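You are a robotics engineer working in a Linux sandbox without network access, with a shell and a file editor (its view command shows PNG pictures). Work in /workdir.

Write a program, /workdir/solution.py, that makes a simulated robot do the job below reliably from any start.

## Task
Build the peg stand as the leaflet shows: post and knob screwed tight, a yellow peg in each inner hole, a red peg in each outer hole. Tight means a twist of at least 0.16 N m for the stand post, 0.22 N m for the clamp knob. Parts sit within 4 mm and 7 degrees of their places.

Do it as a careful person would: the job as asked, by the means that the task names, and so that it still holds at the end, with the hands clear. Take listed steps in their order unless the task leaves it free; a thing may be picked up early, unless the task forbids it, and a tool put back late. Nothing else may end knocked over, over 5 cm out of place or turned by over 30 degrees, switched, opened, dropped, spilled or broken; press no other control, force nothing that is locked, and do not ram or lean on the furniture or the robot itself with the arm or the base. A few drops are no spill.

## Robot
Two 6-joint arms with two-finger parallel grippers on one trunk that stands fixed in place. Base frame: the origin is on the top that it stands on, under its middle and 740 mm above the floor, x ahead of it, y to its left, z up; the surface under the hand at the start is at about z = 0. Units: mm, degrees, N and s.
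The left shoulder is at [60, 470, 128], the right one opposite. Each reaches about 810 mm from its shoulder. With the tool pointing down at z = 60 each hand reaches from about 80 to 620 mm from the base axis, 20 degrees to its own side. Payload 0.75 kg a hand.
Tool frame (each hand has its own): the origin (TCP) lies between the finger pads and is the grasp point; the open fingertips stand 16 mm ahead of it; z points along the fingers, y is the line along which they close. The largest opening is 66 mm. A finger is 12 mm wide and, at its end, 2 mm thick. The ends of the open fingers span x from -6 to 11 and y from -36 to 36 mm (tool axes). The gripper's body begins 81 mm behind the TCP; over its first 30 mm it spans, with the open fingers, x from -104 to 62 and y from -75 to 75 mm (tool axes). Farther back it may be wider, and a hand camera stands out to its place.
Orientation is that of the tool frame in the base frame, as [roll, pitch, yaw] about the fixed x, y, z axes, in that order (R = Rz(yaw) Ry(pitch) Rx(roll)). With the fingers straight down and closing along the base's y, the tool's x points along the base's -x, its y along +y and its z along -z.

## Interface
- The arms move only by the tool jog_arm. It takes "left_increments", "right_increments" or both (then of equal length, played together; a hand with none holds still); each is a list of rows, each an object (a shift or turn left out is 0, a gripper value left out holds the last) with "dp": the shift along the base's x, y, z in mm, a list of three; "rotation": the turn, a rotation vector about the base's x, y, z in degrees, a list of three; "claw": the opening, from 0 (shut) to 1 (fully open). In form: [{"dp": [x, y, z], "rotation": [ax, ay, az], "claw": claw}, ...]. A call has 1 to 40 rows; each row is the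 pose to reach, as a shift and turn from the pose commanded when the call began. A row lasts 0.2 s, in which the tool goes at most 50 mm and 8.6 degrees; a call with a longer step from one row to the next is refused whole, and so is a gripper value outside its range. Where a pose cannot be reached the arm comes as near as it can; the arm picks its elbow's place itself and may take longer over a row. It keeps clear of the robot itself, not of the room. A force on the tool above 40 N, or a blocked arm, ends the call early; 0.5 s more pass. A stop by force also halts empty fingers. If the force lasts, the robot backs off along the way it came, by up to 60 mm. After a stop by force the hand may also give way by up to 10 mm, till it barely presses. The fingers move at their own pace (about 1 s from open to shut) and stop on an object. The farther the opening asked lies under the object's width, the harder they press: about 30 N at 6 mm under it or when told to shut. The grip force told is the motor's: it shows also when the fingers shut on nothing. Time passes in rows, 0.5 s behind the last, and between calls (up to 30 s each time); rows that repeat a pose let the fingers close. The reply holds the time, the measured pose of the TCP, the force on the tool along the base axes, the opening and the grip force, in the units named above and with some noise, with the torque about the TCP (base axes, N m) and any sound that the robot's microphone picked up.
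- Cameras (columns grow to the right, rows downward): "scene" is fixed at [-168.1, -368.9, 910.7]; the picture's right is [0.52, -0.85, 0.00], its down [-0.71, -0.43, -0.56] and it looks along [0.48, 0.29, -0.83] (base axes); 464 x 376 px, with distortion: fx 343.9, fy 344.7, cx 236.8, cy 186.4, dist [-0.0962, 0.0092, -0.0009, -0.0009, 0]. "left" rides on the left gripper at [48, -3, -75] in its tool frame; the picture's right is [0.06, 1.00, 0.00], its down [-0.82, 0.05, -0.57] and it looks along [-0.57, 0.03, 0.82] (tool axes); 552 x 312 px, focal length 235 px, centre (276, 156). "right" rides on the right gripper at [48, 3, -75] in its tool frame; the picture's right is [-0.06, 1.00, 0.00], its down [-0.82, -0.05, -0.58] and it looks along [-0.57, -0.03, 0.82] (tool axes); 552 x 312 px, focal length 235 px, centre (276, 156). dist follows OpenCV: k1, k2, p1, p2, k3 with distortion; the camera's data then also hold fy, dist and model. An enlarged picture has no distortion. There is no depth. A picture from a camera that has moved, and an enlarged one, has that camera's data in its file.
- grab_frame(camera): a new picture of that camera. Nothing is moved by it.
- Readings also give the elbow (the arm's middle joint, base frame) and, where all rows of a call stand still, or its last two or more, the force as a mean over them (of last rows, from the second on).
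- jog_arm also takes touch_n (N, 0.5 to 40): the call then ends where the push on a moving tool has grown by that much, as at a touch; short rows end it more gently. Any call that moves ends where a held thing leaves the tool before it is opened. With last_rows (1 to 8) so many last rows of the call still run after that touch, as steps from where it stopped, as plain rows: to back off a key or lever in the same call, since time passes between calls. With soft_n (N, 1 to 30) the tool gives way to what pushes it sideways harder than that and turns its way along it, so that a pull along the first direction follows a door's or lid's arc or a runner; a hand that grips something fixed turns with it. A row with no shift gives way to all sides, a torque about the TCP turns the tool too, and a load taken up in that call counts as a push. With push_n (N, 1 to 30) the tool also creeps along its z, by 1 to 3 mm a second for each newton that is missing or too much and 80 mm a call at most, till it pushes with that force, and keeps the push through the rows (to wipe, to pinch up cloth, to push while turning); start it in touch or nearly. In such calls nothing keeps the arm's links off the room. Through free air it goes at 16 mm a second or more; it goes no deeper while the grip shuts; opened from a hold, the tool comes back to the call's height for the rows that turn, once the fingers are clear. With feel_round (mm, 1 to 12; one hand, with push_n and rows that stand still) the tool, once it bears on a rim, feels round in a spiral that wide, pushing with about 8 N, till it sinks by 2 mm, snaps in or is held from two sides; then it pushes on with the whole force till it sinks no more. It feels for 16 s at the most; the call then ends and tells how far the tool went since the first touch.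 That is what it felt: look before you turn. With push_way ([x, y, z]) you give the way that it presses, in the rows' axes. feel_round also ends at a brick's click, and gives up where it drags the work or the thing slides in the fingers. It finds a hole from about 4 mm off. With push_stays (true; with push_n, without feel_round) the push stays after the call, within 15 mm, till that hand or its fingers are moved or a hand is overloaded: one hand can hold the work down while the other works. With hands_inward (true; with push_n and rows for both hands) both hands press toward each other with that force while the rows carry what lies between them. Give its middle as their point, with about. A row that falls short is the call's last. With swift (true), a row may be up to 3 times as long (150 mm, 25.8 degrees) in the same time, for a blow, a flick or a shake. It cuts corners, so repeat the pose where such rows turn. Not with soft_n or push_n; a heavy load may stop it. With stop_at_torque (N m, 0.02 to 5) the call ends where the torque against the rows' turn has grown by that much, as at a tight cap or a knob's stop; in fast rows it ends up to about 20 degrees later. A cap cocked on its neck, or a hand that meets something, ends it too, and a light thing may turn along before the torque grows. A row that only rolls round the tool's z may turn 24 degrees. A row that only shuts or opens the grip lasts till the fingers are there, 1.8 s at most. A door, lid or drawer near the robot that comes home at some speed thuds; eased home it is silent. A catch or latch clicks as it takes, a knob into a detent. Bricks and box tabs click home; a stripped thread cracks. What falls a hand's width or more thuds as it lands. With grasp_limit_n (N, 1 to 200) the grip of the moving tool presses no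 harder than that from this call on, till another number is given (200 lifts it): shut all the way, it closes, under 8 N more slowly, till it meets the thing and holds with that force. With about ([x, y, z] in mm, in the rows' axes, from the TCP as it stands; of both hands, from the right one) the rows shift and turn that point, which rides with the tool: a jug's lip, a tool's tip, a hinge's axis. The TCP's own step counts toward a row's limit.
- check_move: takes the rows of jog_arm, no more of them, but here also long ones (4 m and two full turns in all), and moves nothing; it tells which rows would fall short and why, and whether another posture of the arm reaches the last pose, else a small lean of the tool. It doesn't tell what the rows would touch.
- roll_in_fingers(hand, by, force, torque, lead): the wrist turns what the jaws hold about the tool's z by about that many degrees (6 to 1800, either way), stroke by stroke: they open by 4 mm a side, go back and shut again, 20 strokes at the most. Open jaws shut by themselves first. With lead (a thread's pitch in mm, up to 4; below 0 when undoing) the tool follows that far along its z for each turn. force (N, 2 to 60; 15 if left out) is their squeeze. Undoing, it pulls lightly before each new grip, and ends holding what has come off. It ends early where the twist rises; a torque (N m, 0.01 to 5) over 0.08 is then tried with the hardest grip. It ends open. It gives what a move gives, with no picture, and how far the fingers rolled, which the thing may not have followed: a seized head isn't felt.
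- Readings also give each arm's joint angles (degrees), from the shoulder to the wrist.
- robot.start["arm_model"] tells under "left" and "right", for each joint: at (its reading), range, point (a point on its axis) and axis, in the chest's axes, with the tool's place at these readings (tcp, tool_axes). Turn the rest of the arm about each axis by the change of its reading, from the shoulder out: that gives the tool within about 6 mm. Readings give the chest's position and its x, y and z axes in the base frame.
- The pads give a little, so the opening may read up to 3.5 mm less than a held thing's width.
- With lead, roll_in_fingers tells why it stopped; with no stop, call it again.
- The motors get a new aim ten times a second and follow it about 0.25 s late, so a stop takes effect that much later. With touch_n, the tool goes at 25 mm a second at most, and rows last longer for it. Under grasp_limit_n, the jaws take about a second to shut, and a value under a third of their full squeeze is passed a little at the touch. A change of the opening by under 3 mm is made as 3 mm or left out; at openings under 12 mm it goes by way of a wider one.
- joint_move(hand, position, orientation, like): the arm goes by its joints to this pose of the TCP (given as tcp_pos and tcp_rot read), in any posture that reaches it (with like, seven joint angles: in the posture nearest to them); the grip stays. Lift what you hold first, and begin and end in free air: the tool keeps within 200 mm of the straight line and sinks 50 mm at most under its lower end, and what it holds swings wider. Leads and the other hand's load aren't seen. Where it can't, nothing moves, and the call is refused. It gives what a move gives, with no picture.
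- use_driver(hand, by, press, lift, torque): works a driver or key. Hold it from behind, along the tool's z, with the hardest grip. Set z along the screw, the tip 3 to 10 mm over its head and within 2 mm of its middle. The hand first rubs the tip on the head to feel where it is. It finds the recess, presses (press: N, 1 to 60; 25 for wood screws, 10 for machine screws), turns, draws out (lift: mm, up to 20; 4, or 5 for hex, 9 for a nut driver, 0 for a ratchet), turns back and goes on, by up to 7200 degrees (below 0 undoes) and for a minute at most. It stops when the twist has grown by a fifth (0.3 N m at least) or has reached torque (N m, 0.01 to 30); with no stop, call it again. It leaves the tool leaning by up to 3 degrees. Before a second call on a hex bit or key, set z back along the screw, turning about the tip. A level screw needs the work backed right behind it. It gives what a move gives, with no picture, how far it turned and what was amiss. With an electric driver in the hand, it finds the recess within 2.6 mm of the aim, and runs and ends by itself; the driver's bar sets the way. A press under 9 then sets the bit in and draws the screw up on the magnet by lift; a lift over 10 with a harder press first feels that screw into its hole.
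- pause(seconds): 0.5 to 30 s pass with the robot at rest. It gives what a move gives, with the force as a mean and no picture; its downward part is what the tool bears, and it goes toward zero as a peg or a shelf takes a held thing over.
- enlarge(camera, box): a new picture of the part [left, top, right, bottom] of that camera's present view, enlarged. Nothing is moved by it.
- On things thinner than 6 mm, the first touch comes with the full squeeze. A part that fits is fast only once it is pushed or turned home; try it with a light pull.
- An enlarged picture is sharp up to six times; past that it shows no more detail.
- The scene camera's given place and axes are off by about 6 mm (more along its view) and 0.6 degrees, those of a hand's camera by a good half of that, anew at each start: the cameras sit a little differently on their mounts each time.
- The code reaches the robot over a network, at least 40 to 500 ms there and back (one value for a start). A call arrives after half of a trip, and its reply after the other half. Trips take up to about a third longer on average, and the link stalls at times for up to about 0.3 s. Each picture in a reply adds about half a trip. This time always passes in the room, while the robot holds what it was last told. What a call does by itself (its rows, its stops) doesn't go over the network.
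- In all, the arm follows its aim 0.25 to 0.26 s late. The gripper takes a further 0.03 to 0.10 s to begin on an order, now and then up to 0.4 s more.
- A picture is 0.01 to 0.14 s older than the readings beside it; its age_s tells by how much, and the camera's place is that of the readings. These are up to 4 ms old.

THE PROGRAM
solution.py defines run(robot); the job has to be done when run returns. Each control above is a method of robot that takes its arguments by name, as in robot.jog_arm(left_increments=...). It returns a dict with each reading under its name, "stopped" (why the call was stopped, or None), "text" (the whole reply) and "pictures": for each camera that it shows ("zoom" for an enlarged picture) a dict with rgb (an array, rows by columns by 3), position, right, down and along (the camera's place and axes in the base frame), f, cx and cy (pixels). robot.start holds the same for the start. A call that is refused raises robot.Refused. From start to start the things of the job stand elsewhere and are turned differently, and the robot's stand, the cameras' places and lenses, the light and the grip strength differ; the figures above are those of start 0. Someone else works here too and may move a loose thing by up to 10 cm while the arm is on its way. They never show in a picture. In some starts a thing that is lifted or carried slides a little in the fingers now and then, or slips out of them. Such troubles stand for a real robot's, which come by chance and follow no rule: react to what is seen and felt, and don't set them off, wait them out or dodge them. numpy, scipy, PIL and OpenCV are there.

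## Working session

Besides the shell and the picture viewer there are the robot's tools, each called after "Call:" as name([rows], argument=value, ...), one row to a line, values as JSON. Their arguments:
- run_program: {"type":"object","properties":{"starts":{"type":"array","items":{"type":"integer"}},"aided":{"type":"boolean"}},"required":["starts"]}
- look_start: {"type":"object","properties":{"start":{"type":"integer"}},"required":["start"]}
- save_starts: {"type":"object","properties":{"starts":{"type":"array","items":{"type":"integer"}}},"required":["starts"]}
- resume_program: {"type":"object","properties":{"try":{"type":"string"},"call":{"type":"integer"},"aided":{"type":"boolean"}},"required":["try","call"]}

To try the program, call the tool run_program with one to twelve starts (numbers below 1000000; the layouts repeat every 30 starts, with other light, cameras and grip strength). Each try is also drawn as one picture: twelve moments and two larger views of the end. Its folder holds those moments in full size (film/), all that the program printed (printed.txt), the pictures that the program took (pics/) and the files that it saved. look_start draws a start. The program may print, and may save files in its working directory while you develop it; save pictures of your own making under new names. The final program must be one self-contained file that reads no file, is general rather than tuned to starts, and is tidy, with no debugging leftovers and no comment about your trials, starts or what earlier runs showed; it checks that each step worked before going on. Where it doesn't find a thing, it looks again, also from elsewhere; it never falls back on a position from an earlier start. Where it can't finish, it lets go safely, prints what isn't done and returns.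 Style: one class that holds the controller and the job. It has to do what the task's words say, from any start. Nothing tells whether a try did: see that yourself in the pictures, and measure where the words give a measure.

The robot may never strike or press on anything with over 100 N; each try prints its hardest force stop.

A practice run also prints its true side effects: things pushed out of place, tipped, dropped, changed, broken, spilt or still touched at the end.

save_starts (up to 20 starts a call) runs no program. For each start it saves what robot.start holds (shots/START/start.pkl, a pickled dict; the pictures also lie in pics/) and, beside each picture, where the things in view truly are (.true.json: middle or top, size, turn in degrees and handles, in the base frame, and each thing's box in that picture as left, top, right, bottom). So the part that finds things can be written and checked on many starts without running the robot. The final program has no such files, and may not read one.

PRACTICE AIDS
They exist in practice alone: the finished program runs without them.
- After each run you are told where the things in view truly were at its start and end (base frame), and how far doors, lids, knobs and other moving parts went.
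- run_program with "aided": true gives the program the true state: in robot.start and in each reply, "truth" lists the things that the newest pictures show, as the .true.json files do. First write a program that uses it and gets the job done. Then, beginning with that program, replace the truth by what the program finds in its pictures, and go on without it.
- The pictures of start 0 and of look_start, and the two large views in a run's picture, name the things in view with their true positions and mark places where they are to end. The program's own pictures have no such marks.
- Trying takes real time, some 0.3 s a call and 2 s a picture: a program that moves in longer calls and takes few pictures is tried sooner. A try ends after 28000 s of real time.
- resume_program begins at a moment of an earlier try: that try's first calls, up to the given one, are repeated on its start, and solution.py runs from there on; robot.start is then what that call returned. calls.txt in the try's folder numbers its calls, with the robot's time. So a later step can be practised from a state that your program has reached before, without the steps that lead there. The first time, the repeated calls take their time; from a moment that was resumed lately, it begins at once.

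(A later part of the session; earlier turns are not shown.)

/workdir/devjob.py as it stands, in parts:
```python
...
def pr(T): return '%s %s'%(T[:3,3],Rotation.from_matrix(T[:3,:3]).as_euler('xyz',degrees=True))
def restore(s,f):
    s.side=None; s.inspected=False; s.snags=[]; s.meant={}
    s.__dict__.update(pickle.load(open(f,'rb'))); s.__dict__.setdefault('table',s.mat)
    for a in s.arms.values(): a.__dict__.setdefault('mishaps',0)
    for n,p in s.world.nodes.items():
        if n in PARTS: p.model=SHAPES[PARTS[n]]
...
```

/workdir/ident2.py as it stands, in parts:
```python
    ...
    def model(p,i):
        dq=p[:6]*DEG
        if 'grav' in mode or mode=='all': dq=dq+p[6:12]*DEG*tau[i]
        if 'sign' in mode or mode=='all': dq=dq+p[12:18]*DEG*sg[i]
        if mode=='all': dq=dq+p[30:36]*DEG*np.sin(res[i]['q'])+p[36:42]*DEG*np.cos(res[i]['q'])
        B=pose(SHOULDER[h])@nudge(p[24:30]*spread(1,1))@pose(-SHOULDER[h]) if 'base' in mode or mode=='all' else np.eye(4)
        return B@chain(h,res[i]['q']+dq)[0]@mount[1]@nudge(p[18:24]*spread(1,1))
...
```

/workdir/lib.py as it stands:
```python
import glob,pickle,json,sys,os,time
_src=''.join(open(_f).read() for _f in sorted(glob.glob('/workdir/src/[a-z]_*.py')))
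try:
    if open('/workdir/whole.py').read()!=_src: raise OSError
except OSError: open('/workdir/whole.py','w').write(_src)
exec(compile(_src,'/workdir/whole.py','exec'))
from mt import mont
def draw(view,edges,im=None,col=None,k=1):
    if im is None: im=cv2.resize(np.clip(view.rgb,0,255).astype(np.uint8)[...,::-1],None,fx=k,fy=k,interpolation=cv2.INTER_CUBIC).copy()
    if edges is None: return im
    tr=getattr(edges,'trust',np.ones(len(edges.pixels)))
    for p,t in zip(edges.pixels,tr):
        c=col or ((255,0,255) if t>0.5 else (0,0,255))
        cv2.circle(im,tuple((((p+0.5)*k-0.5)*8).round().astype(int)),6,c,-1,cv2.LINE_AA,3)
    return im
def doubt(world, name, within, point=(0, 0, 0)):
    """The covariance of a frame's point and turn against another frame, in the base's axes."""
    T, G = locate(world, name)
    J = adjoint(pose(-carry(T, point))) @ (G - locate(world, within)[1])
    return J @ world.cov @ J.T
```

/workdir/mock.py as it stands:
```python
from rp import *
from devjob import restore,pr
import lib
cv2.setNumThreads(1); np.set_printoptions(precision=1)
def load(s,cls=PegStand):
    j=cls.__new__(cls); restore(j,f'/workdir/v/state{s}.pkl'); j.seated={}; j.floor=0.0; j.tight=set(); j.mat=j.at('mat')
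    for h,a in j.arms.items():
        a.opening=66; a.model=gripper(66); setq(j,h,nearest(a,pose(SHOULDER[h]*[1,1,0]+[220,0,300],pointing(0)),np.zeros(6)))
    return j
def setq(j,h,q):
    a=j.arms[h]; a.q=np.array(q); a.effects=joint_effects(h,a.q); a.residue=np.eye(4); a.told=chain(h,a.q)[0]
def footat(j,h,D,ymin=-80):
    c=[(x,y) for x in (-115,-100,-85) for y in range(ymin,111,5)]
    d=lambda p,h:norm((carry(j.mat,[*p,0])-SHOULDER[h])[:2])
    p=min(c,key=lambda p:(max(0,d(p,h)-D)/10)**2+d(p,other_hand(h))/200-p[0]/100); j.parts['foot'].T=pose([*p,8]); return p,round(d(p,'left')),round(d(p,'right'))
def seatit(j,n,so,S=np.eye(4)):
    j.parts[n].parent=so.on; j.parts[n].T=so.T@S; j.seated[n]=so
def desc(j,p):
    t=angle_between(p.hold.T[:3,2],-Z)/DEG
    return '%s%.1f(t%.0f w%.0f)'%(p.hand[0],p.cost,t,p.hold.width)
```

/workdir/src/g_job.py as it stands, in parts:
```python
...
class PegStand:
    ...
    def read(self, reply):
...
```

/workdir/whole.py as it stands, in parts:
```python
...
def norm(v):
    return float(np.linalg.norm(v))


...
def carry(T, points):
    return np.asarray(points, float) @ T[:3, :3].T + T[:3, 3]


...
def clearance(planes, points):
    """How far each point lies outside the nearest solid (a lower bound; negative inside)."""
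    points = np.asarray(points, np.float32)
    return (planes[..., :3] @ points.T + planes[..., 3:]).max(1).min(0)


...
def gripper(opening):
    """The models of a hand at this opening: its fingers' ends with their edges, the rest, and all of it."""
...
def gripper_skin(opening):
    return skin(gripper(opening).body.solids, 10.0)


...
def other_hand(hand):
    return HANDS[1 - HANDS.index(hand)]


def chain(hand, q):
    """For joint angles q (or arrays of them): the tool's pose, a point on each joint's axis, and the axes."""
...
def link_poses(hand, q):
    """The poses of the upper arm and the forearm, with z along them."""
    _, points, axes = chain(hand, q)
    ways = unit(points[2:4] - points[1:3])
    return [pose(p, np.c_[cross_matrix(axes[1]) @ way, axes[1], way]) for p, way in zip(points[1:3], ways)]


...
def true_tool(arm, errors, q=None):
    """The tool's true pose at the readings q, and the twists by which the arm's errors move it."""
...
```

```bash
cd /workdir && cat > t46.py <<'E'
from mock import *
lib.note=lambda *a:0
def parts_room(j,h,q):
    arm=j.arms[h]; T,(ua,fa)=true_tool(arm,arm.errors,q)[0],link_poses(h,q); m=gripper(2*round(arm.opening/2)); o=j.arms[other_hand(h)]
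    sets={'trunk':TRUNK.skin,'furn':carry(j.mat,FURNITURE),'other':carry(j.at(o.hand),gripper_skin(66)),**{n:carry(j.at(n),p.model.skin) for n,p in j.parts.items()}}
    out=[]
    for n,P in sets.items():
        for bn,b,B in (('ends',m.ends,T),('bulk',m.bulk,T),('fore',FOREARM_BODY,fa)):
            c=clearance(b.planes,carry(inverse(B),P)).min()
            if c<30: out.append('%s-%s %.0f'%(bn,n,c))
    return out
if __name__=='__main__':
    j=PegStand.__new__(PegStand); restore(j,'/workdir/runs/047_start168/ck_14.pkl'); h='left'; a=j.arms[h]
    print(a.q/DEG,pr(j.at(h)),parts_room(j,h,a.q)); print(chain(h,a.q)[1], j.at('foot')[:3,3])
E
export OMP_NUM_THREADS=1; python t46.py; python - <<'E'
import glob,re,numpy as np
# forces at the end of the retreat in slide_stand
for f in sorted(glob.glob('/workdir/runs/04[1367]*/log.txt')):
    L=open(f).read().split('\n'); step=''
    for i,l in enumerate(L):
        if ' STEP ' in l: step=l
        if 'travel' in l and 'approach' in l: ap=l
        if 'slide' in step and re.search(r'jaws . 66',l) and 'glide' in L[i+1]:
            m=re.search(r'glide (.) \[([^\]]*)\] err \[([^\]]*)\].* F \[([^\]]*)\]',L[i+1]); e,F=(np.linalg.norm(np.array(m[k].split(),float)) for k in (3,4))
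            nxt=next((x for x in L[i:] if 'travel '+m[1] in x),'')
            if "'right'" in step and (e>4 or F>12 or float(nxt.split('cpu')[-1] or 0)>5): print(f[14:-8],m[1],m[2],'err %.1f F %.0f'%(e,F),ap[ap.index('approach')+9:ap.index('calls')],nxt[nxt.find('calls'):])
E
```

```text
[-88.2  51.5  48.   48.   97.5  73.9] [224.3 -56.4 104.2] [179.8 -57.2  15.8] ['fore-trunk 17', 'ends-post 21', 'bulk-arm 4 29', 'fore-arm 4 20']
[[ 60.  470.  128. ]
 [ 60.  470.  128. ]
 [ 68.5 198.3 268.3]
 [ 77.8 -97.4 218.9]
 [ 77.8 -97.4 218.9]
 [ 77.8 -97.4 218.9]] [269.2 -42.9   8. ]
041_start107 l  7.5 48.7 24.4 err 4.4 F 9 [-45.9  10.9 127.9  76.  -45.  -43.6]  calls 7 miss 2.1 cpu 0.1
041_start111 l -46.2  -4.9  29.4 err 3.2 F 5 [-90.2  17.4 110.4  60.1  70.9  54.2]  calls 5 miss 9.6 cpu 15.8
041_start112 l -45.3 -10.4  29.4 err 3.4 F 16 [-88.4  21.7 104.2  59.3  79.8  49.5]  calls 4 miss 2.2 cpu 7.3
041_start80 r  37.6 -27.3  29.3 err 4.1 F 5 [47.  51.4 49.7 60.  87.5 78.9]  calls 1 miss 11.2 cpu 0.1
043_start101 r -32.6 -33.2  29.3 err 4.6 F 8 [ 80.7  20.8 105.2 -87.   29.6 -72.2]  calls 4 miss 13.8 cpu 3.1
043_start106 l -44.1 -14.6  29.4 err 2.0 F 14 [-88.2  25.   97.8  57.2  84.8  53.6]  calls 5 miss 7.1 cpu 22.3
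043_start119 r -46.2  -3.9  29.6 err 5.9 F 8 [ 86.9  50.8  51.3 -56.8  76.8 -86.1]  calls 5 miss 3.4 cpu 0.2
043_start95 l 42.2 18.9 29.8 err 1.7 F 12 [-38.9  33.1  84.4 -52.5  93.6 -50.8]  calls 1 miss 10.5 cpu 0.1
046_start128 r -41.3  21.5  29.3 err 1.7 F 13 [ 88.6  47.7  57.7 -50.4 103.2 -64.4]  calls 6 miss 13.9 cpu 14.8
046_start135 l -43.    4.1  34.1 err 3.6 F 12 [-84.9  10.2 116.3  63.   63.1  64.6]  calls 4 miss 6.8 cpu 4.6
046_start141 l -46.4  -5.3  29.  err 3.4 F 5 [-88.9  16.3 112.3  60.5  70.3  53.9]  calls 5 miss 6.4 cpu 10.9
046_start143 l 32.  33.6 29.6 err 4.8 F 4 [-29.   26.   97.1 -55.2  87.1 -55.8]  calls 1 miss 5.8 cpu 0.1
046_start143 r -40.1  23.3  29.6 err 4.6 F 10 [ 86.2  45.1  62.1 -52.9  99.5 -59.7]  calls 5 miss 4.4 cpu 4.1
046_start147 l -42.9  -3.7  34.2 err 5.6 F 5 [-87.   18.4 104.8  57.4  74.8  63.3]  calls 4 miss 5.9 cpu 30.5
046_start91 l -41.   27.1  24.7 err 7.9 F 8 [ -82.8    0.9  142.5  -75.2  -46.3 -139.4]  calls 13 miss 3.6 cpu 1.1
046_start91 l 42.1 20.2 29.1 err 1.3 F 17 [-43.   52.   48.8 -57.2  99.6 -68.5]  calls 3 miss 6.4 cpu 0.2
046_start94 l -35.3  34.7  24.  err 5.9 F 8 [ -79.5   -3.1  148.   -56.1  -39.9 -145.1]  calls 12 miss 4.1 cpu 0.5
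047_start152 l -46.3  -5.8  29.1 err 1.5 F 5 [-86.6  17.5 110.7  59.4  73.1  53.1]  calls 6 miss 3.4 cpu 6.1
047_start159 l -45.8  -7.5  29.5 err 5.2 F 4 [-87.2  19.  108.7  58.2  75.6  51. ]  calls 6 miss 8.6 cpu 16.9
047_start168 l -44.7 -12.4  29.5 err 6.1 F 16 [-86.3  23.4 100.2  49.8  82.5  55.4]  calls 5 miss 5.5 cpu 26.4
047_start169 l 36.2 28.7 29.8 err 6.3 F 4 [-34.7  25.4  97.9 -57.5  84.1 -51.7]  calls 1 miss 4.4 cpu 0.1
047_start175 l -38.2  30.7  25.  err 10.2 F 8 [ -84.1    0.7  143.2  -68.   -42.  -141.4]  calls 11 miss 3.0 cpu 0.5
```

```bash
cd /workdir; ls; wc -l src/*; cat mk; cat src/d_kin.py
```

```text
__pycache__
an1.py
an2.py
an3.py
cl.py
dev.py
devjob.py
e1.py
e10.py
e11.py
e12.py
e13.py
e2.py
e3.py
e4.py
e5.py
e6.py
e7.py
e8.py
e9.py
ed.py
exp1.py
fing.py
geom.py
id1.py
id2.py
ident.pkl
ident.py
ident2.py
ident3.py
lay.py
lay2.py
lg
lib.py
mk
mock.py
mont.py
mt.py
obs2.pkl
ortho.py
pics
rawv.py
replay.py
rp.py
runs
shapefit.py
shots
sm
solution.py
solution_042.py
src
src_bak1
src_bak2
src_bak3
src_bak4
src_bak5
src_bak6
src_bak7
src_bak8
start0
t1.py
t10.py
t11.py
t12.py
t13.py
t14.py
t15.py
t16.py
t17.py
t18.py
t19.py
t2.py
t20.py
t21.py
t22.py
t23.py
t24.py
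t25.py
t26.py
t27.py
t28.py
t29.py
t3.py
t30.py
t31.py
t32.py
t33.py
t34.py
t35.py
t36.py
t37.py
t38.py
t39.py
t4.py
t40.py
t41.py
t42.py
t43.py
t44.py
t45.py
t46.py
t5.py
t6.py
t7.py
t8.py
t9.py
v
whole.py
   127 src/a_geo.py
   191 src/b_shape.py
   145 src/c_vision.py
   153 src/d_kin.py
   180 src/e_world.py
   177 src/f_find.py
   105 src/f_grasp.py
   356 src/g_job.py
    87 src/h_job.py
   164 src/i_plan.py
   318 src/j_hand.py
   325 src/k_stand.py
  2328 total
#!/bin/bash
# mk [state] [fails] [stop_at]
cat > /workdir/solution.py <<E
import sys; sys.path.insert(0,'/workdir')
import devjob, lib
def run(robot):
    lib.STOP_FAILS=${2:-4}; lib.STOP_AT=${3:-None}
    devjob.go(robot, state=$( [ -n "$1" ] && echo "'/workdir/runs/$1.pkl'" || echo None))
E


# ---------------------------------------------------------------- the arms

HANDS = ("left", "right")
SHOULDER = {"left": np.array([60.0, 470.0, 128.0]), "right": np.array([60.0, -470.0, 128.0])}
MIRROR = {"left": np.array([-1, 1, 1, -1, 1, -1]), "right": np.ones(6)}
UPPER_ARM, FOREARM, HAND_LENGTH = np.array([59.55, 0.0, 300.0]), 300.0, 199.7
LINKS = np.array([0 * Z, UPPER_ARM, FOREARM * Z, 0 * Z, 0 * Z, HAND_LENGTH * Z])
JOINT_AXES = np.array([Z, Y, Y, Z, Y, Z])
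JOINT_CROSS = np.array([cross_matrix(axis) for axis in JOINT_AXES])
BORNE = np.array([0.8, 0.75, 0.9]) * (np.arange(6)[:, None] <= [1, 2, 5])  # kg of upper arm, forearm and hand on each joint
HAND_WEIGHT_AT = np.array([-8.0, 0.0, -115.0, 1.0])
JOINT_RANGE = np.array([[-172, 172], [-101, 68], [20, 175], [-172, 172], [-103, 124], [-172, 172]]) * DEG
FRICTION = np.array([0.36, 0.55, 0.45, 0.18, 0.12, 0.36]) * DEG
ROLL_FRICTION = 0.11  # N m
GIVE = np.array([0.6, 0.15, 0.14, 0.9, 0.55, 0]) * DEG  # how far a joint gives for each N m
# What the readings don't know: joint offsets, flex for each N m, the base's pose, and a rest that changes on the way.
ARM_ERRORS = np.r_[np.array([2, 1.5, 2, 4, 3, 2, 0.08, 0.2, 0.4, 0.4]) * DEG, spread((6, 4, 2), (0.3, 0.5, 0.3)),
                   spread(0.7, 0.12)]
LEVERS = np.array([450, 450, 350, 170, 200, 90])  # about how far (mm) the hand sweeps for a radian of each joint
TRAVEL_ROOM, STRAIGHT_ELBOW, STRAIGHT_WRIST = 22.0, 29 * DEG, 13 * DEG
ATTITUDES = pointing(*np.mgrid[0:360:15, 10:120:12, 0:360:30].reshape(3, -1) * DEG)
CLEAR_SIGHT = unit([-0.33, 0, 1])  # the line from a hand's camera (tool axes) that is farthest from the fingers


def other_hand(hand):
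    return HANDS[1 - HANDS.index(hand)]


def chain(hand, q):
    """For joint angles q (or arrays of them): the tool's pose, a point on each joint's axis, and the axes."""
    sin, cos = np.sin(q)[..., None, None], np.cos(q)[..., None, None]
    turns = EYE + sin * JOINT_CROSS + (1 - cos) * (JOINT_CROSS @ JOINT_CROSS)
    R, p = EYE, SHOULDER[hand]
    points, axes = np.empty((2, *q.shape, 3))
    for i in range(6):
        points[..., i, :], axes[..., i, :] = p, R @ JOINT_AXES[i]
        R = R @ turns[..., i, :, :]
        p = p + R @ LINKS[i]
    return pose(p, R), points, axes


def link_poses(hand, q):
    """The poses of the upper arm and the forearm, with z along them."""
    _, points, axes = chain(hand, q)
    ways = unit(points[2:4] - points[1:3])
    return [pose(p, np.c_[cross_matrix(axes[1]) @ way, axes[1], way]) for p, way in zip(points[1:3], ways)]


def postures(hand, T):
    """The joint angles (elbow up; both ways of the wrist) that give the tool these poses; nan if too far."""
    x, y, z = np.moveaxis(T[..., :3, 3] - HAND_LENGTH * T[..., :3, 2] - SHOULDER[hand], -1, 0)
    upper, kink, waist = norm(UPPER_ARM), math.atan2(UPPER_ARM[0], UPPER_ARM[2]), np.arctan2(y, x)
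    bend = (x ** 2 + y ** 2 + z ** 2 - upper ** 2 - FOREARM ** 2) / (2 * upper * FOREARM)
    bend = np.arccos(np.where(np.abs(bend) < 1, bend, np.nan))
    lean = np.arctan2(np.hypot(x, y), z) - np.arctan2(FOREARM * np.sin(bend), upper + FOREARM * np.cos(bend))
    R = hinge(Y, -lean - bend) @ hinge(Z, -waist) @ T[..., :3, :3]
    return np.stack([np.stack([waist, lean - kink, bend + kink, np.arctan2(s * R[..., 1, 2], s * R[..., 0, 2]),
                               s * np.arccos(R[..., 2, 2].clip(-1, 1)), np.arctan2(s * R[..., 2, 1], -s * R[..., 2, 0])], -1)
                     for s in (1, -1)], -2)


def gravity_moments(tool, points, axes):
    """The moment (N m) of the arm's own weight about each joint."""
    centres = np.concatenate([(points[..., 1:3, :] + points[..., 2:4, :]) / 2, (tool @ HAND_WEIGHT_AT)[..., None, :3]], -2)
    levers = BORNE @ centres - BORNE.sum(1)[:, None] * points
    return (axes[..., 1] * levers[..., 0] - axes[..., 0] * levers[..., 1]) * 9.81e-3


def friction(hand, q):
    """How far each joint trails its command when it moves: more for the two that bear the arm's weight."""
    load = np.abs(gravity_moments(*chain(hand, q))[1:3]) / [5.0, 3.2]
    return FRICTION * np.r_[1, 0.45 + 0.55 * load, 1, 1, 1]


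def joint_command(hand, q, lag):
    """The pose to command so that the joints come to rest at q, each trailing by lag."""
    return chain(hand, q + lag - GIVE * gravity_moments(*chain(hand, q)))[0]


def strain(hand, q, force):
    """By how much the joints' commands must lead for the tool to press with this force."""
    tool, points, axes = chain(hand, q)
    return GIVE * (np.cross(axes, tool[:3, 3] - points) @ force) / 1000


def sharpen(hand, q, told):
    """Joint readings made finer with the reading of the tool's pose."""
    tool, points, axes = chain(hand, q)
    per_mm = 0.3 * DEG
    rows = np.vstack([np.cross(axes, tool[:3, 3] - points).T * per_mm, axes.T, np.eye(6)])
    miss = np.r_[(told[:3, 3] - tool[:3, 3]) * per_mm, turn_vector(told @ inverse(tool)), np.zeros(6)]
    return q + np.linalg.lstsq(rows, miss, rcond=None)[0]


def joint_effects(hand, q):
    return np.c_[np.eye(6), np.diag(gravity_moments(*chain(hand, q)))[:, 1:5]]


def true_tool(arm, errors, q=None):
    """The tool's true pose at the readings q, and the twists by which the arm's errors move it."""
    effects = arm.effects if q is None else joint_effects(arm.hand, q)
    tool, points, axes = chain(arm.hand, (arm.q if q is None else q) + effects @ errors[:10])
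    shoulder = pose(SHOULDER[arm.hand])
    T = shoulder @ nudge(errors[10:16]) @ inverse(shoulder) @ tool @ arm.residue
    T = pose(T[:3, 3] + errors[16:19], turn(errors[19:]) @ T[:3, :3])
    return T, np.c_[np.vstack([np.cross(points, axes).T, axes.T]) @ effects, adjoint(shoulder), adjoint(pose(T[:3, 3]))]


def reach(arm, T):
    """The readings, for both ways of the wrist, at which the tool is truly at these poses; nan if out of range."""
    shoulder = pose(SHOULDER[arm.hand])
    T = pose(T[..., :3, 3] - arm.errors[16:19], turn(-arm.errors[19:]) @ T[..., :3, :3])
    q = postures(arm.hand, shoulder @ inverse(shoulder @ nudge(arm.errors[10:16])) @ T @ inverse(arm.residue))
    q = wrap(q - arm.errors[:6] - gravity_moments(*chain(arm.hand, q)) * np.r_[0, arm.errors[6:10], 0])
    return np.where((joint_margins(q) > 2 * DEG).all(-1, keepdims=True), q, np.nan)


def sweep(change):
    """About how far (mm) the hand moves, at most, when the joints change by so much."""
    return np.abs(change) @ LEVERS


def joint_margins(q):
    return np.minimum(q - JOINT_RANGE[:, 0], JOINT_RANGE[:, 1] - q)


def awkwardness(q):
    """A cost for postures near the joints' ends, with a stretched elbow or wrist or a twisted forearm; inf for nan."""
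    bends = np.abs(q[..., [2, 4]])
    tight = np.concatenate([16 * DEG - joint_margins(q), np.array([41, 28]) * DEG - bends], -1).clip(0)
    cost = ((tight / (10 * DEG)) ** 2).sum(-1) + 0.15 * q[..., 3] ** 2
    return np.where((bends > [STRAIGHT_ELBOW, STRAIGHT_WRIST]).all(-1), cost, np.inf)


def nearest(arm, T, start):
    """The readings nearest to start at which the tool is at T, or None."""
    return min((q for q in reach(arm, T) if np.isfinite(q).all()), key=lambda q: norm(q - start), default=None)


def edge_toward(arm, T, start):
    """Readings close to start at which the tool is as nearly at T as can be, and by how much (mm) it misses."""
    q, weights = start, np.r_[np.ones(3), np.full(3, 100.0)]
    for _ in range(5):
        tool, twists = true_tool(arm, arm.errors, q)
        rows = weights[:, None] * (adjoint(pose(-tool[:3, 3])) @ twists[:, :6])
        miss = weights * np.r_[T[:3, 3] - tool[:3, 3], turn_vector(T @ inverse(tool))]
        step = np.linalg.solve(rows.T @ rows + 4 * np.eye(6), rows.T @ miss + 4 * (start - q))
        q = np.clip(q + step.clip(-0.3, 0.3), *(JOINT_RANGE + [-2 * DEG, 2 * DEG]).T)
        if np.abs(step).max() < 1e-4:
            break
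    return q, norm(miss)
```

```bash
cd /workdir; sed -n 1,330p src/g_job.py
```

```text
# ---------------------------------------------------------------- the controller and the job

Trouble = RuntimeError  # raised where a step did not work
PARTS = {**{kind: kind for kind in ("foot", "post", "hub", "knob")},
         **{f"{kind} {i}": kind for kind in ("yellow", "red", "arm") for i in (1, 2, 3, 4)}}
SPOTS = {"left": [(-100, 70), (90, 60), (80, 280), (-130, 270)], "right": [(-70, -260), (110, -210), (110, -40), (-110, -60)]}
SEARCH = [(x, y) for x in (-290, -130, 60) for y in (-520, -330, -160, 0, 160, 330, 520) if x > -200 or 100 < abs(y) < 300]
SHELF = np.array([(x, y, 0.0) for x in range(-285, 286, 30) for y in range(-525, 346, 30)])
MEETING_POINTS = [(330, -90, 230), (450, 0, 200), (330, 0, 430), (300, 90, 230)]
CANOPY, STAND_HEIGHT, HOVER, LEAST_ROOM, FITS, STROKE = 255.0, 295.0, 22.0, 7.0, 0.55, 300 * DEG
MOST_FAILURES, MOST_MISHAPS = 25, 3  # failed steps: in all, and while a part stays in one hold
SIDES = [("left", 438), ("right", 480)]  # how near to which shoulder the stand should be: for screwing, for the pegs


class PegStand:
    def __init__(self, robot):
        self.robot = robot
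        self.world = Record(nodes={}, cov=np.zeros((0, 0)))
        self.arms, self.parts, self.seated, self.lost, self.meant, self.tight, self.snags = {}, {}, {}, {}, {}, set(), []
        self.mat, self.table, self.floor, self.side, self.inspected = None, None, 0.0, None, False
        self.random = np.random.default_rng(0)
        for hand in HANDS:
            self.arms[hand] = self.world.nodes[hand] = Record(
                hand=hand, at=reserve(self.world, ARM_ERRORS), errors=np.zeros(len(ARM_ERRORS)), model=None,
                q=np.zeros(6), lag=np.zeros(6), touching=False, held=None, mishaps=0, oriented=False)
            put(self.world, hand + " fingers", hand, np.eye(4), spread((1.0, 0.2, 0.5), 0.05))
        self.read(robot.start)
        self.lenses = {camera: make_view(picture) for camera, picture in robot.start["pictures"].items()}
        put(self.world, "scene camera", None, self.lenses["scene"].told, spread((6, 6, 14), 0.6))
        for hand, arm in self.arms.items():
            arm.mount = inverse(arm.told) @ self.lenses[hand].told
            put(self.world, hand + " camera", hand, arm.mount, spread((2.5, 2.5, 5.0), 0.35))

    # ------------------------------------------------------------ readings and motion

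    def read(self, reply):
        for hand, arm in self.arms.items():
            arm.told = pose(reply[hand + "_tcp_pos"],
                            Rotation.from_euler("xyz", reply[hand + "_tcp_rot"], degrees=True).as_matrix())
            q = sharpen(hand, np.delete(reply[hand + "_joint angles"], 2) * DEG * MIRROR[hand], arm.told)
            moved, arm.q = q - arm.q, q
            arm.lag, arm.drag = arm.lag - moved, friction(hand, q)
            if not arm.touching:
                arm.lag = np.where(np.abs(moved) > 0.3 * DEG, np.sign(moved) * arm.drag, arm.lag.clip(-arm.drag, arm.drag))
            arm.effects, arm.residue = joint_effects(hand, q), inverse(chain(hand, q)[0]) @ arm.told
            arm.opening = reply[hand + "_gripper_width"]
            arm.force, arm.torque = np.array(reply[hand + "_force"]), np.array(reply[hand + "_wrist_torque"])
            arm.model = gripper(round(arm.opening * 2) / 2)
            fade(self.world, arm, np.maximum(np.abs(moved) - 0.05 * DEG, 0) @ [1, 1, 1, 1, 1, 0.02])
        return reply

    def at(self, name, within=None):
        return where(self.world, name, within)

    def lead(self, hand, path, push=None, **options):
        """Leads the joints through postures, one in each row, with their friction and sag allowed for.

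        With push, a force, the tool is expected to touch something and ends pressing on it with that force."""
        arm = self.arms[hand]
        path, start, rows = [arm.q, *path], joint_command(hand, arm.q, arm.lag), []
        pressing = np.zeros(6) if push is None else strain(hand, path[-1], push)
        stored = arm.lag - arm.lag.clip(-arm.drag, arm.drag)
        for i in range(1, len(path)):
            ahead = path[min(i + 2, len(path) - 1)] - path[max(0, min(i - 1, len(path) - 5))]
            share = min(1.0, i / min(4, len(path) - 1))
            lag = friction(hand, path[i]) * np.clip(ahead / (0.06 * DEG), -1, 1) + stored + share * (pressing - stored)
            T = joint_command(hand, path[i], lag)
            rows.append({"dp": (T[:3, 3] - start[:3, 3]).tolist(),
                         "rotation": (turn_vector(T @ inverse(start)) / DEG).tolist()})
        reply = self.robot.jog_arm(**{hand + "_increments": rows}, **options)
        arm.lag, arm.touching = lag + path[-1] - arm.q, push is not None
        if self.read(reply)["stopped"]:
            for arm in self.arms.values():
                arm.lag, arm.touching = GIVE * gravity_moments(*chain(arm.hand, arm.q)), True
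        return reply

    def roll(self, hand, angle, step, **options):
        """Turns the last joint alone."""
        start = self.arms[hand].q
        path = np.linspace(start, start + np.eye(6)[5] * angle, 2 + int(abs(angle) / step))
        return self.lead(hand, path[1:], swift=bool(step > 6 * DEG), **options)

    def glide(self, hand, goal, pace=20.0, slack=6.0, **options):
        """Moves the tool along a straight line, by at most pace (mm) in a row; it may leave the line by slack."""
        start, path = self.at(hand), [self.arms[hand].q]
        distance, angle = gap_between(start, goal)
        count = int(np.clip(1 + max(distance / pace, angle / (5 * DEG)), 3, 40))
        for i in range(count):
            q, miss = edge_toward(self.arms[hand], between(start, goal, (i + 1) / count), path[-1])
            if miss > slack:
                raise Trouble(f"the {hand} hand cannot follow its path")
            path.append(q)
        return self.lead(hand, path[1:], **options)

    def retreat(self, hand, up=0.0, back=0.0, pace=8.0):
        """Takes the tool up, or back along its fingers, as well as the arm's reach allows."""
        self.glide(hand, shifted(self.at(hand), up * Z) @ pose(-back * Z), pace, slack=np.inf)

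    def settle(self, hand, goal, within):
        """Corrects the tool's pose until it is blocked or within a distance of the goal; that distance grows with each try."""
        for enough in np.arange(within, 2.4, 0.3):
            before = self.at(hand)
            distance, angle = gap_between(before, goal)
            if distance < enough and angle < 0.5 * enough * DEG:
                break
            if self.glide(hand, goal)["stopped"] or distance > 4 * max(1, gap_between(before, self.at(hand))[0]):
                break

    def set_jaws(self, hand, opening, force=200):
        rows = [{"claw": float(np.clip(opening / 66, 0, 1))}]
        return self.read(self.robot.jog_arm(**{hand + "_increments": rows}, grasp_limit_n=force))

    def hop(self, hand, goal):
        """Takes the joints through a straight wrist to a posture: the robot does that itself, or else they are led slowly."""
        arm = self.arms[hand]
        T = joint_command(hand, goal, friction(hand, goal) * np.sign(goal - arm.q))
        try:
            reply = self.robot.joint_move(
                hand=hand, position=T[:3, 3].tolist(), like=np.insert(goal * MIRROR[hand] / DEG, 2, 0).tolist(),
                orientation=Rotation.from_matrix(T[:3, :3]).as_euler("xyz", degrees=True).tolist())
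        except self.robot.Refused:
            count = min(40, 6 + int(np.abs(goal - arm.q).max() / (2.5 * DEG)))
            return self.lead(hand, np.linspace(arm.q, goal, count + 1)[1:])
        arm.touching = False
        return self.read(reply)

    def swing(self, hand, goal):
        """Moves the joints straight to a posture, halting only where the wrist is bent, and tells whether they got there."""
        arm, start = self.arms[hand], self.arms[hand].q
        stays_bent = min(start[4] * np.sign(goal[4]), abs(goal[4])) > 10 * DEG
        if stays_bent:
            tools = chain(hand, np.linspace(start, goal, 11))[0]
            steps = np.array([gap_between(a, b) for a, b in zip(tools, tools[1:])]) / [36, 6 * DEG]
            count = 3 + int(10 * steps.max())
            shares = np.cumsum(np.minimum(np.minimum(np.arange(count) + 1, count - np.arange(count)), 3))
            legs = np.array_split(start + np.outer(shares / shares[-1], goal - start), 1 + count // 26)
        else:
            line = np.linspace(start, goal, 101)
            bent = np.r_[np.flatnonzero(np.abs(line[:, 4]) > STRAIGHT_WRIST), 100]
            stops = {bent[np.abs(bent - i).argmin()] for i in np.linspace(0, 100, 2 + int(sweep(goal - start) / 300))[1:]}
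            legs = line[sorted(stops), None]
        with contextlib.suppress(self.robot.Refused):
            for leg in legs:
                if (self.lead(hand, leg) if stays_bent else self.hop(hand, leg[-1]))["stopped"]:
                    raise Trouble(f"the {hand} arm was stopped on its way")
                if abs(arm.q[3] - leg[-1, 3]) > 60 * DEG:
                    return False
        return gap_between(arm.told, chain(hand, goal)[0])[0] < 22

    # ------------------------------------------------------------ keeping clear

    def obstacles(self, hand, ignore=()):
        """Points on all that this hand and its load must not touch, but for some parts, the trunk or the other hand."""
        other, points = self.arms[other_hand(hand)], [carry(self.mat, FURNITURE)] + [TRUNK.skin] * ("trunk" not in ignore)
        if other.hand not in ignore:
            points += [carry(link_poses(other.hand, other.q)[1], FOREARM_BODY.skin),
                       carry(self.at(other.hand), gripper_skin(2 * round(other.opening / 2)))]
        points += [carry(self.at(name), part.model.skin) for name, part in self.parts.items()
                   if name not in ignore and part.parent != hand]
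        return cloud(np.vstack(points))

    def load(self, hand):
        """The held part's model and its pose in the tool's frame, or None."""
        held = self.arms[hand].held
        return held and (self.parts[held].model, self.at(held, hand))

    def gap(self, model, T, obstacles, limit):
        """The clearance, up to a limit, of a body from the table, the mat and the obstacles."""
        corners = carry(inverse(self.mat) @ T, model.corners)
        return gap_to(model.planes, T, obstacles, min(limit, (corners[:, 2] - ground(corners).clip(self.floor)).min()))

    def room(self, hand, q, obstacles, opening=None, load=None, nimble=0.0):
        """The least clearance, up to what travel needs, of a hand, its forearm and its load in a posture.

        The fingers' ends may come nearer to things by nimble."""
        arm = self.arms[hand]
        T, (upper_arm, forearm) = true_tool(arm, arm.errors, q)[0], link_poses(hand, q)
        model = gripper(2 * round((arm.opening if opening is None else opening) / 2))
        ends = carry(inverse(self.table), np.vstack([carry(upper_arm, UPPER_ARM_BODY.corners), carry(T, model.body.corners)]))
        least = min(TRAVEL_ROOM, (ends @ WALLS[:, :3].T + WALLS[:, 3]).min())
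        least = self.gap(model.ends, T, obstacles, least - nimble) + nimble
        least = self.gap(FOREARM_BODY, forearm, obstacles, self.gap(model.bulk, T, obstacles, least))
        return self.gap(load[0], T @ load[1], obstacles, least) if load else least

    def route(self, hand, goal, wanted, attempts):
        """Postures that lead to the goal posture with the wanted clearance, or None.

        Ways are grown from both ends until they meet; near the ends there may be as little room as at them."""
        arm, load, checks = self.arms[hand], self.load(hand), {}
        for obstacles in (self.obstacles(hand, ("trunk",)), self.obstacles(hand)):
            checks[tuple(self.room(hand, q, obstacles, load=load) for q in (arm.q, goal))] = obstacles

        def free(q):
            away = wanted * sweep(q - [arm.q, goal]) / 350
            return all(self.room(hand, q, obstacles, load=load) >= min(wanted, *(away + [min(room - 1, 0.7 * room) for room in rooms]))
                       for rooms, obstacles in checks.items())

        def clear(a, b):
            line = np.linspace(a, b, 2 + int(sweep(b - a) / (8 + wanted / 2)))[1:]
            return all(map(free, line[np.argsort((np.arange(len(line)) * 0.382 + 0.5) % 1)]))

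        def step_aside(q, length):
            T = true_tool(arm, arm.errors, q)[0]
            ways = [Z, unit((SHOULDER[hand] - T[:3, 3]) * [1, 1, 0]), -T[:3, 2], unit(self.random.normal(size=3))]
            moved = nearest(arm, shifted(T, length * unit(self.random.random(4) ** 2 @ ways)), q)
            if moved is None or sweep(moved - q) > 4 * length or self.random.random() < 0.3:
                moved = q + length * unit(self.random.normal([0, -0.7, 0, 0, 0, 0])) / LEVERS
            return np.clip(moved, *(JOINT_RANGE + [2 * DEG, -2 * DEG]).T)

        if clear(arm.q, goal):
            return [goal]
        trees = [[[arm.q]], [[goal]]]
        for attempt in range(attempts):
            side = attempt % 2
            own = trees[side][int(len(trees[side]) * self.random.random() ** 0.7) if attempt > 12 else 0]
            q = step_aside(own[-1], self.random.uniform(30, 170))
            if abs(q[4]) < STRAIGHT_WRIST or q[2] < min(35 * DEG, own[-1][2]) or not clear(own[-1], q):
                continue
            trees[side].append(own + [q])
            for branch in sorted(trees[1 - side], key=lambda branch: sweep(branch[-1] - q))[:2]:
                if clear(branch[-1], q):
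                    way, stops = (own + [q] + branch[::-1])[::-1 if side else 1], []
                    while len(way) > 1:
                        way = way[next(i for i in range(len(way) - 1, 0, -1) if i == 1 or clear(way[0], way[i])):]
                        stops.append(way[0])
                    return stops
        return None

    def travel(self, hand, goal):
        """Takes the arm through free air to a posture."""
        for _ in range(4):
            efforts = ((TRAVEL_ROOM, 400), (14, 600), (LEAST_ROOM + 1, 1500))
            stops = next(filter(None, (self.route(hand, goal, *effort) for effort in efforts)), None)
            if not stops:
                break
            if all(self.swing(hand, stop) for stop in stops):
                return
        raise Trouble(f"no free way for the {hand} hand")

    def park(self, hand):
        """Takes the hand to its own side, out of the other's way."""
        arm, obstacles = self.arms[hand], self.obstacles(hand)
        for x, aside, z in ((220, 30, 300), (190, -30, 340), (170, 30, 390)):
            T = pose(SHOULDER[hand] * [1, 1, 0] + [x, aside * np.sign(SHOULDER[hand][1]), z], pointing(0))
            if gap_between(self.at(hand), T)[0] < 30:
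                return
            goal = nearest(arm, T, np.zeros(6))
            if goal is not None and self.room(hand, goal, obstacles, load=self.load(hand)) >= TRAVEL_ROOM:
                return self.travel(hand, goal)

    # ------------------------------------------------------------ looking

    def picture(self, camera, points=None, margin=12.0):
        """An enlarged picture that shows these points, or else the camera's whole view."""
        lens = self.lenses[camera]
        low, high = np.zeros(2), lens.size
        if points is not None:
            seen = carry(inverse(self.at(camera + " camera")), points)
            pixels, border = project(lens, seen), margin * lens.f / np.maximum(seen[:, 2:], 40)
            low, high = (pixels - border).min(0).clip(0, lens.size), (pixels + border).max(0).clip(0, lens.size)
        size = (lens.size * np.clip(((high - low) / lens.size).max(), 1 / 5, 1)).round()
        corner = ((low + high - size) / 2).clip(0, lens.size - size).round()
        view = make_view(self.robot.enlarge(camera=camera, box=[int(v) for v in (*corner, *(corner + size))])["pictures"]["zoom"])
        view.camera, view.hand, view.robot = camera + " camera", camera if camera in HANDS else None, [(None, TRUNK, pose())]
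        for hand, arm in self.arms.items():
            if hand == camera:
                arm.residue = inverse(chain(hand, arm.q)[0]) @ view.told @ inverse(arm.mount)
                view.robot.append((hand + " fingers", arm.model.fingers, pose()))
            else:
                view.robot.append((hand + " fingers", arm.model.body, pose()))
                view.robot += [(None, *link) for link in zip((UPPER_ARM_BODY, FOREARM_BODY), link_poses(hand, arm.q))]
        return view

    def see_fingers(self, view):
        """Finds how a hand's camera sits on its mount from where the fingers show, and tells whether they fit."""
        view.screens = view.robot
        sights = [sighting(view, view.hand + " fingers", tip) for tip in self.arms[view.hand].model.tips]
        delta, cov, _ = fit(self.world, sights)
        fitting = min(sight.quality for sight in sights) > FITS + 0.15
        if fitting:
            absorb(self.world, delta, cov)
        return fitting

    def orient(self, view, reach, degrees):
        """Brings a camera and the mat roughly into line."""
        (C, G_camera), (M, G_mat) = locate(self.world, view.camera), locate(self.world, "mat")
        found = find_mat(view, C, M, reach, np.arange(-degrees, degrees + 0.1) * DEG)
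        ways = sight_lines(view, view.size * [[0.3, 0.15], [0.7, 0.15], [0.5, 0.55]]) @ C[:3, :3].T
        points = C[:3, 3] + ways * (MAT_TOP - C[2, 3]) / ways[:, 2:]
        seen, expected = carry(inverse(C), points), carry(inverse(C) @ M @ inverse(found), points)
        rows = np.vstack([pixel_rows(view, p) for p in expected]) @ adjoint(inverse(C)) @ (G_mat - G_camera)
        correct(self.world, rows, (project(view, seen) - project(view, expected)).ravel(), np.repeat(6 * view.f / seen[:, 2], 2))

    def rate(self, view, name, T):
        """Tries a pose for a part with all it carries, and marks how well that fits a picture."""
        self.parts[name].T = T
        sights = [sighting(view, other, self.parts[other].model) for other in self.family(name)]
        surprise = fit(self.world, sights, least=0.3)[2]
        trust = np.concatenate([np.zeros(10), *(s.edges.trust for s in sights if s.edges is not None)])
        return trust.mean() - surprise / 1000 - max(0, self.sunk(name) - 6) / 50

    def match(self, view, name=None, rivals=()):
        """Updates the estimate from a picture, and gives how well (0 to 1) each part in view fits.

        Rivals are other poses for one part; one in which it fits clearly better is taken."""
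        view.screens = (view.robot + [("mat", model, pose()) for model in (*RAILS, *RACKS, LEAFLET)]
                        + [(other, part.model, pose()) for other, part in self.parts.items()])
        if len(rivals):
            poses, margin = [self.parts[name].T, *rivals], 0.09 if PARTS[name] == "arm" else 0.04
            present, *marks = (self.rate(view, name, T) for T in poses)
            self.parts[name].T = poses[np.argmax([max(present + margin, 0.45), *marks])]
        sights = [sighting(view, other, part.model) for other, part in self.parts.items()]
        sights += [sighting(view, "mat", model) for model in (MAT, *RAILS, *RACKS)]
        if view.hand:
            sights += [sighting(view, view.hand + " fingers", tip) for tip in self.arms[view.hand].model.tips]
        delta, cov, view.surprise = fit(self.world, sights)
        if view.surprise < 150:
            absorb(self.world, delta, cov)
        self.mat, view.pose = self.at("mat"), self.at(view.camera, "mat")
        view.robot = [(None, model, self.at(owner, "mat") @ place) for owner, model, place in view.robot]
        view.sights = [s for s in sights if s.edges is not None]
        return collections.defaultdict(float, {s.name: s.quality * (view.surprise < 150) for s in view.sights})

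    def sunk(self, name):
        """How far a part, as it is thought to lie, reaches into the mat or the table."""
        corners = carry(self.at(name, "mat"), self.parts[name].model.corners)
        return max(0, (ground(1.02 * corners) - corners[:, 2]).max())
```

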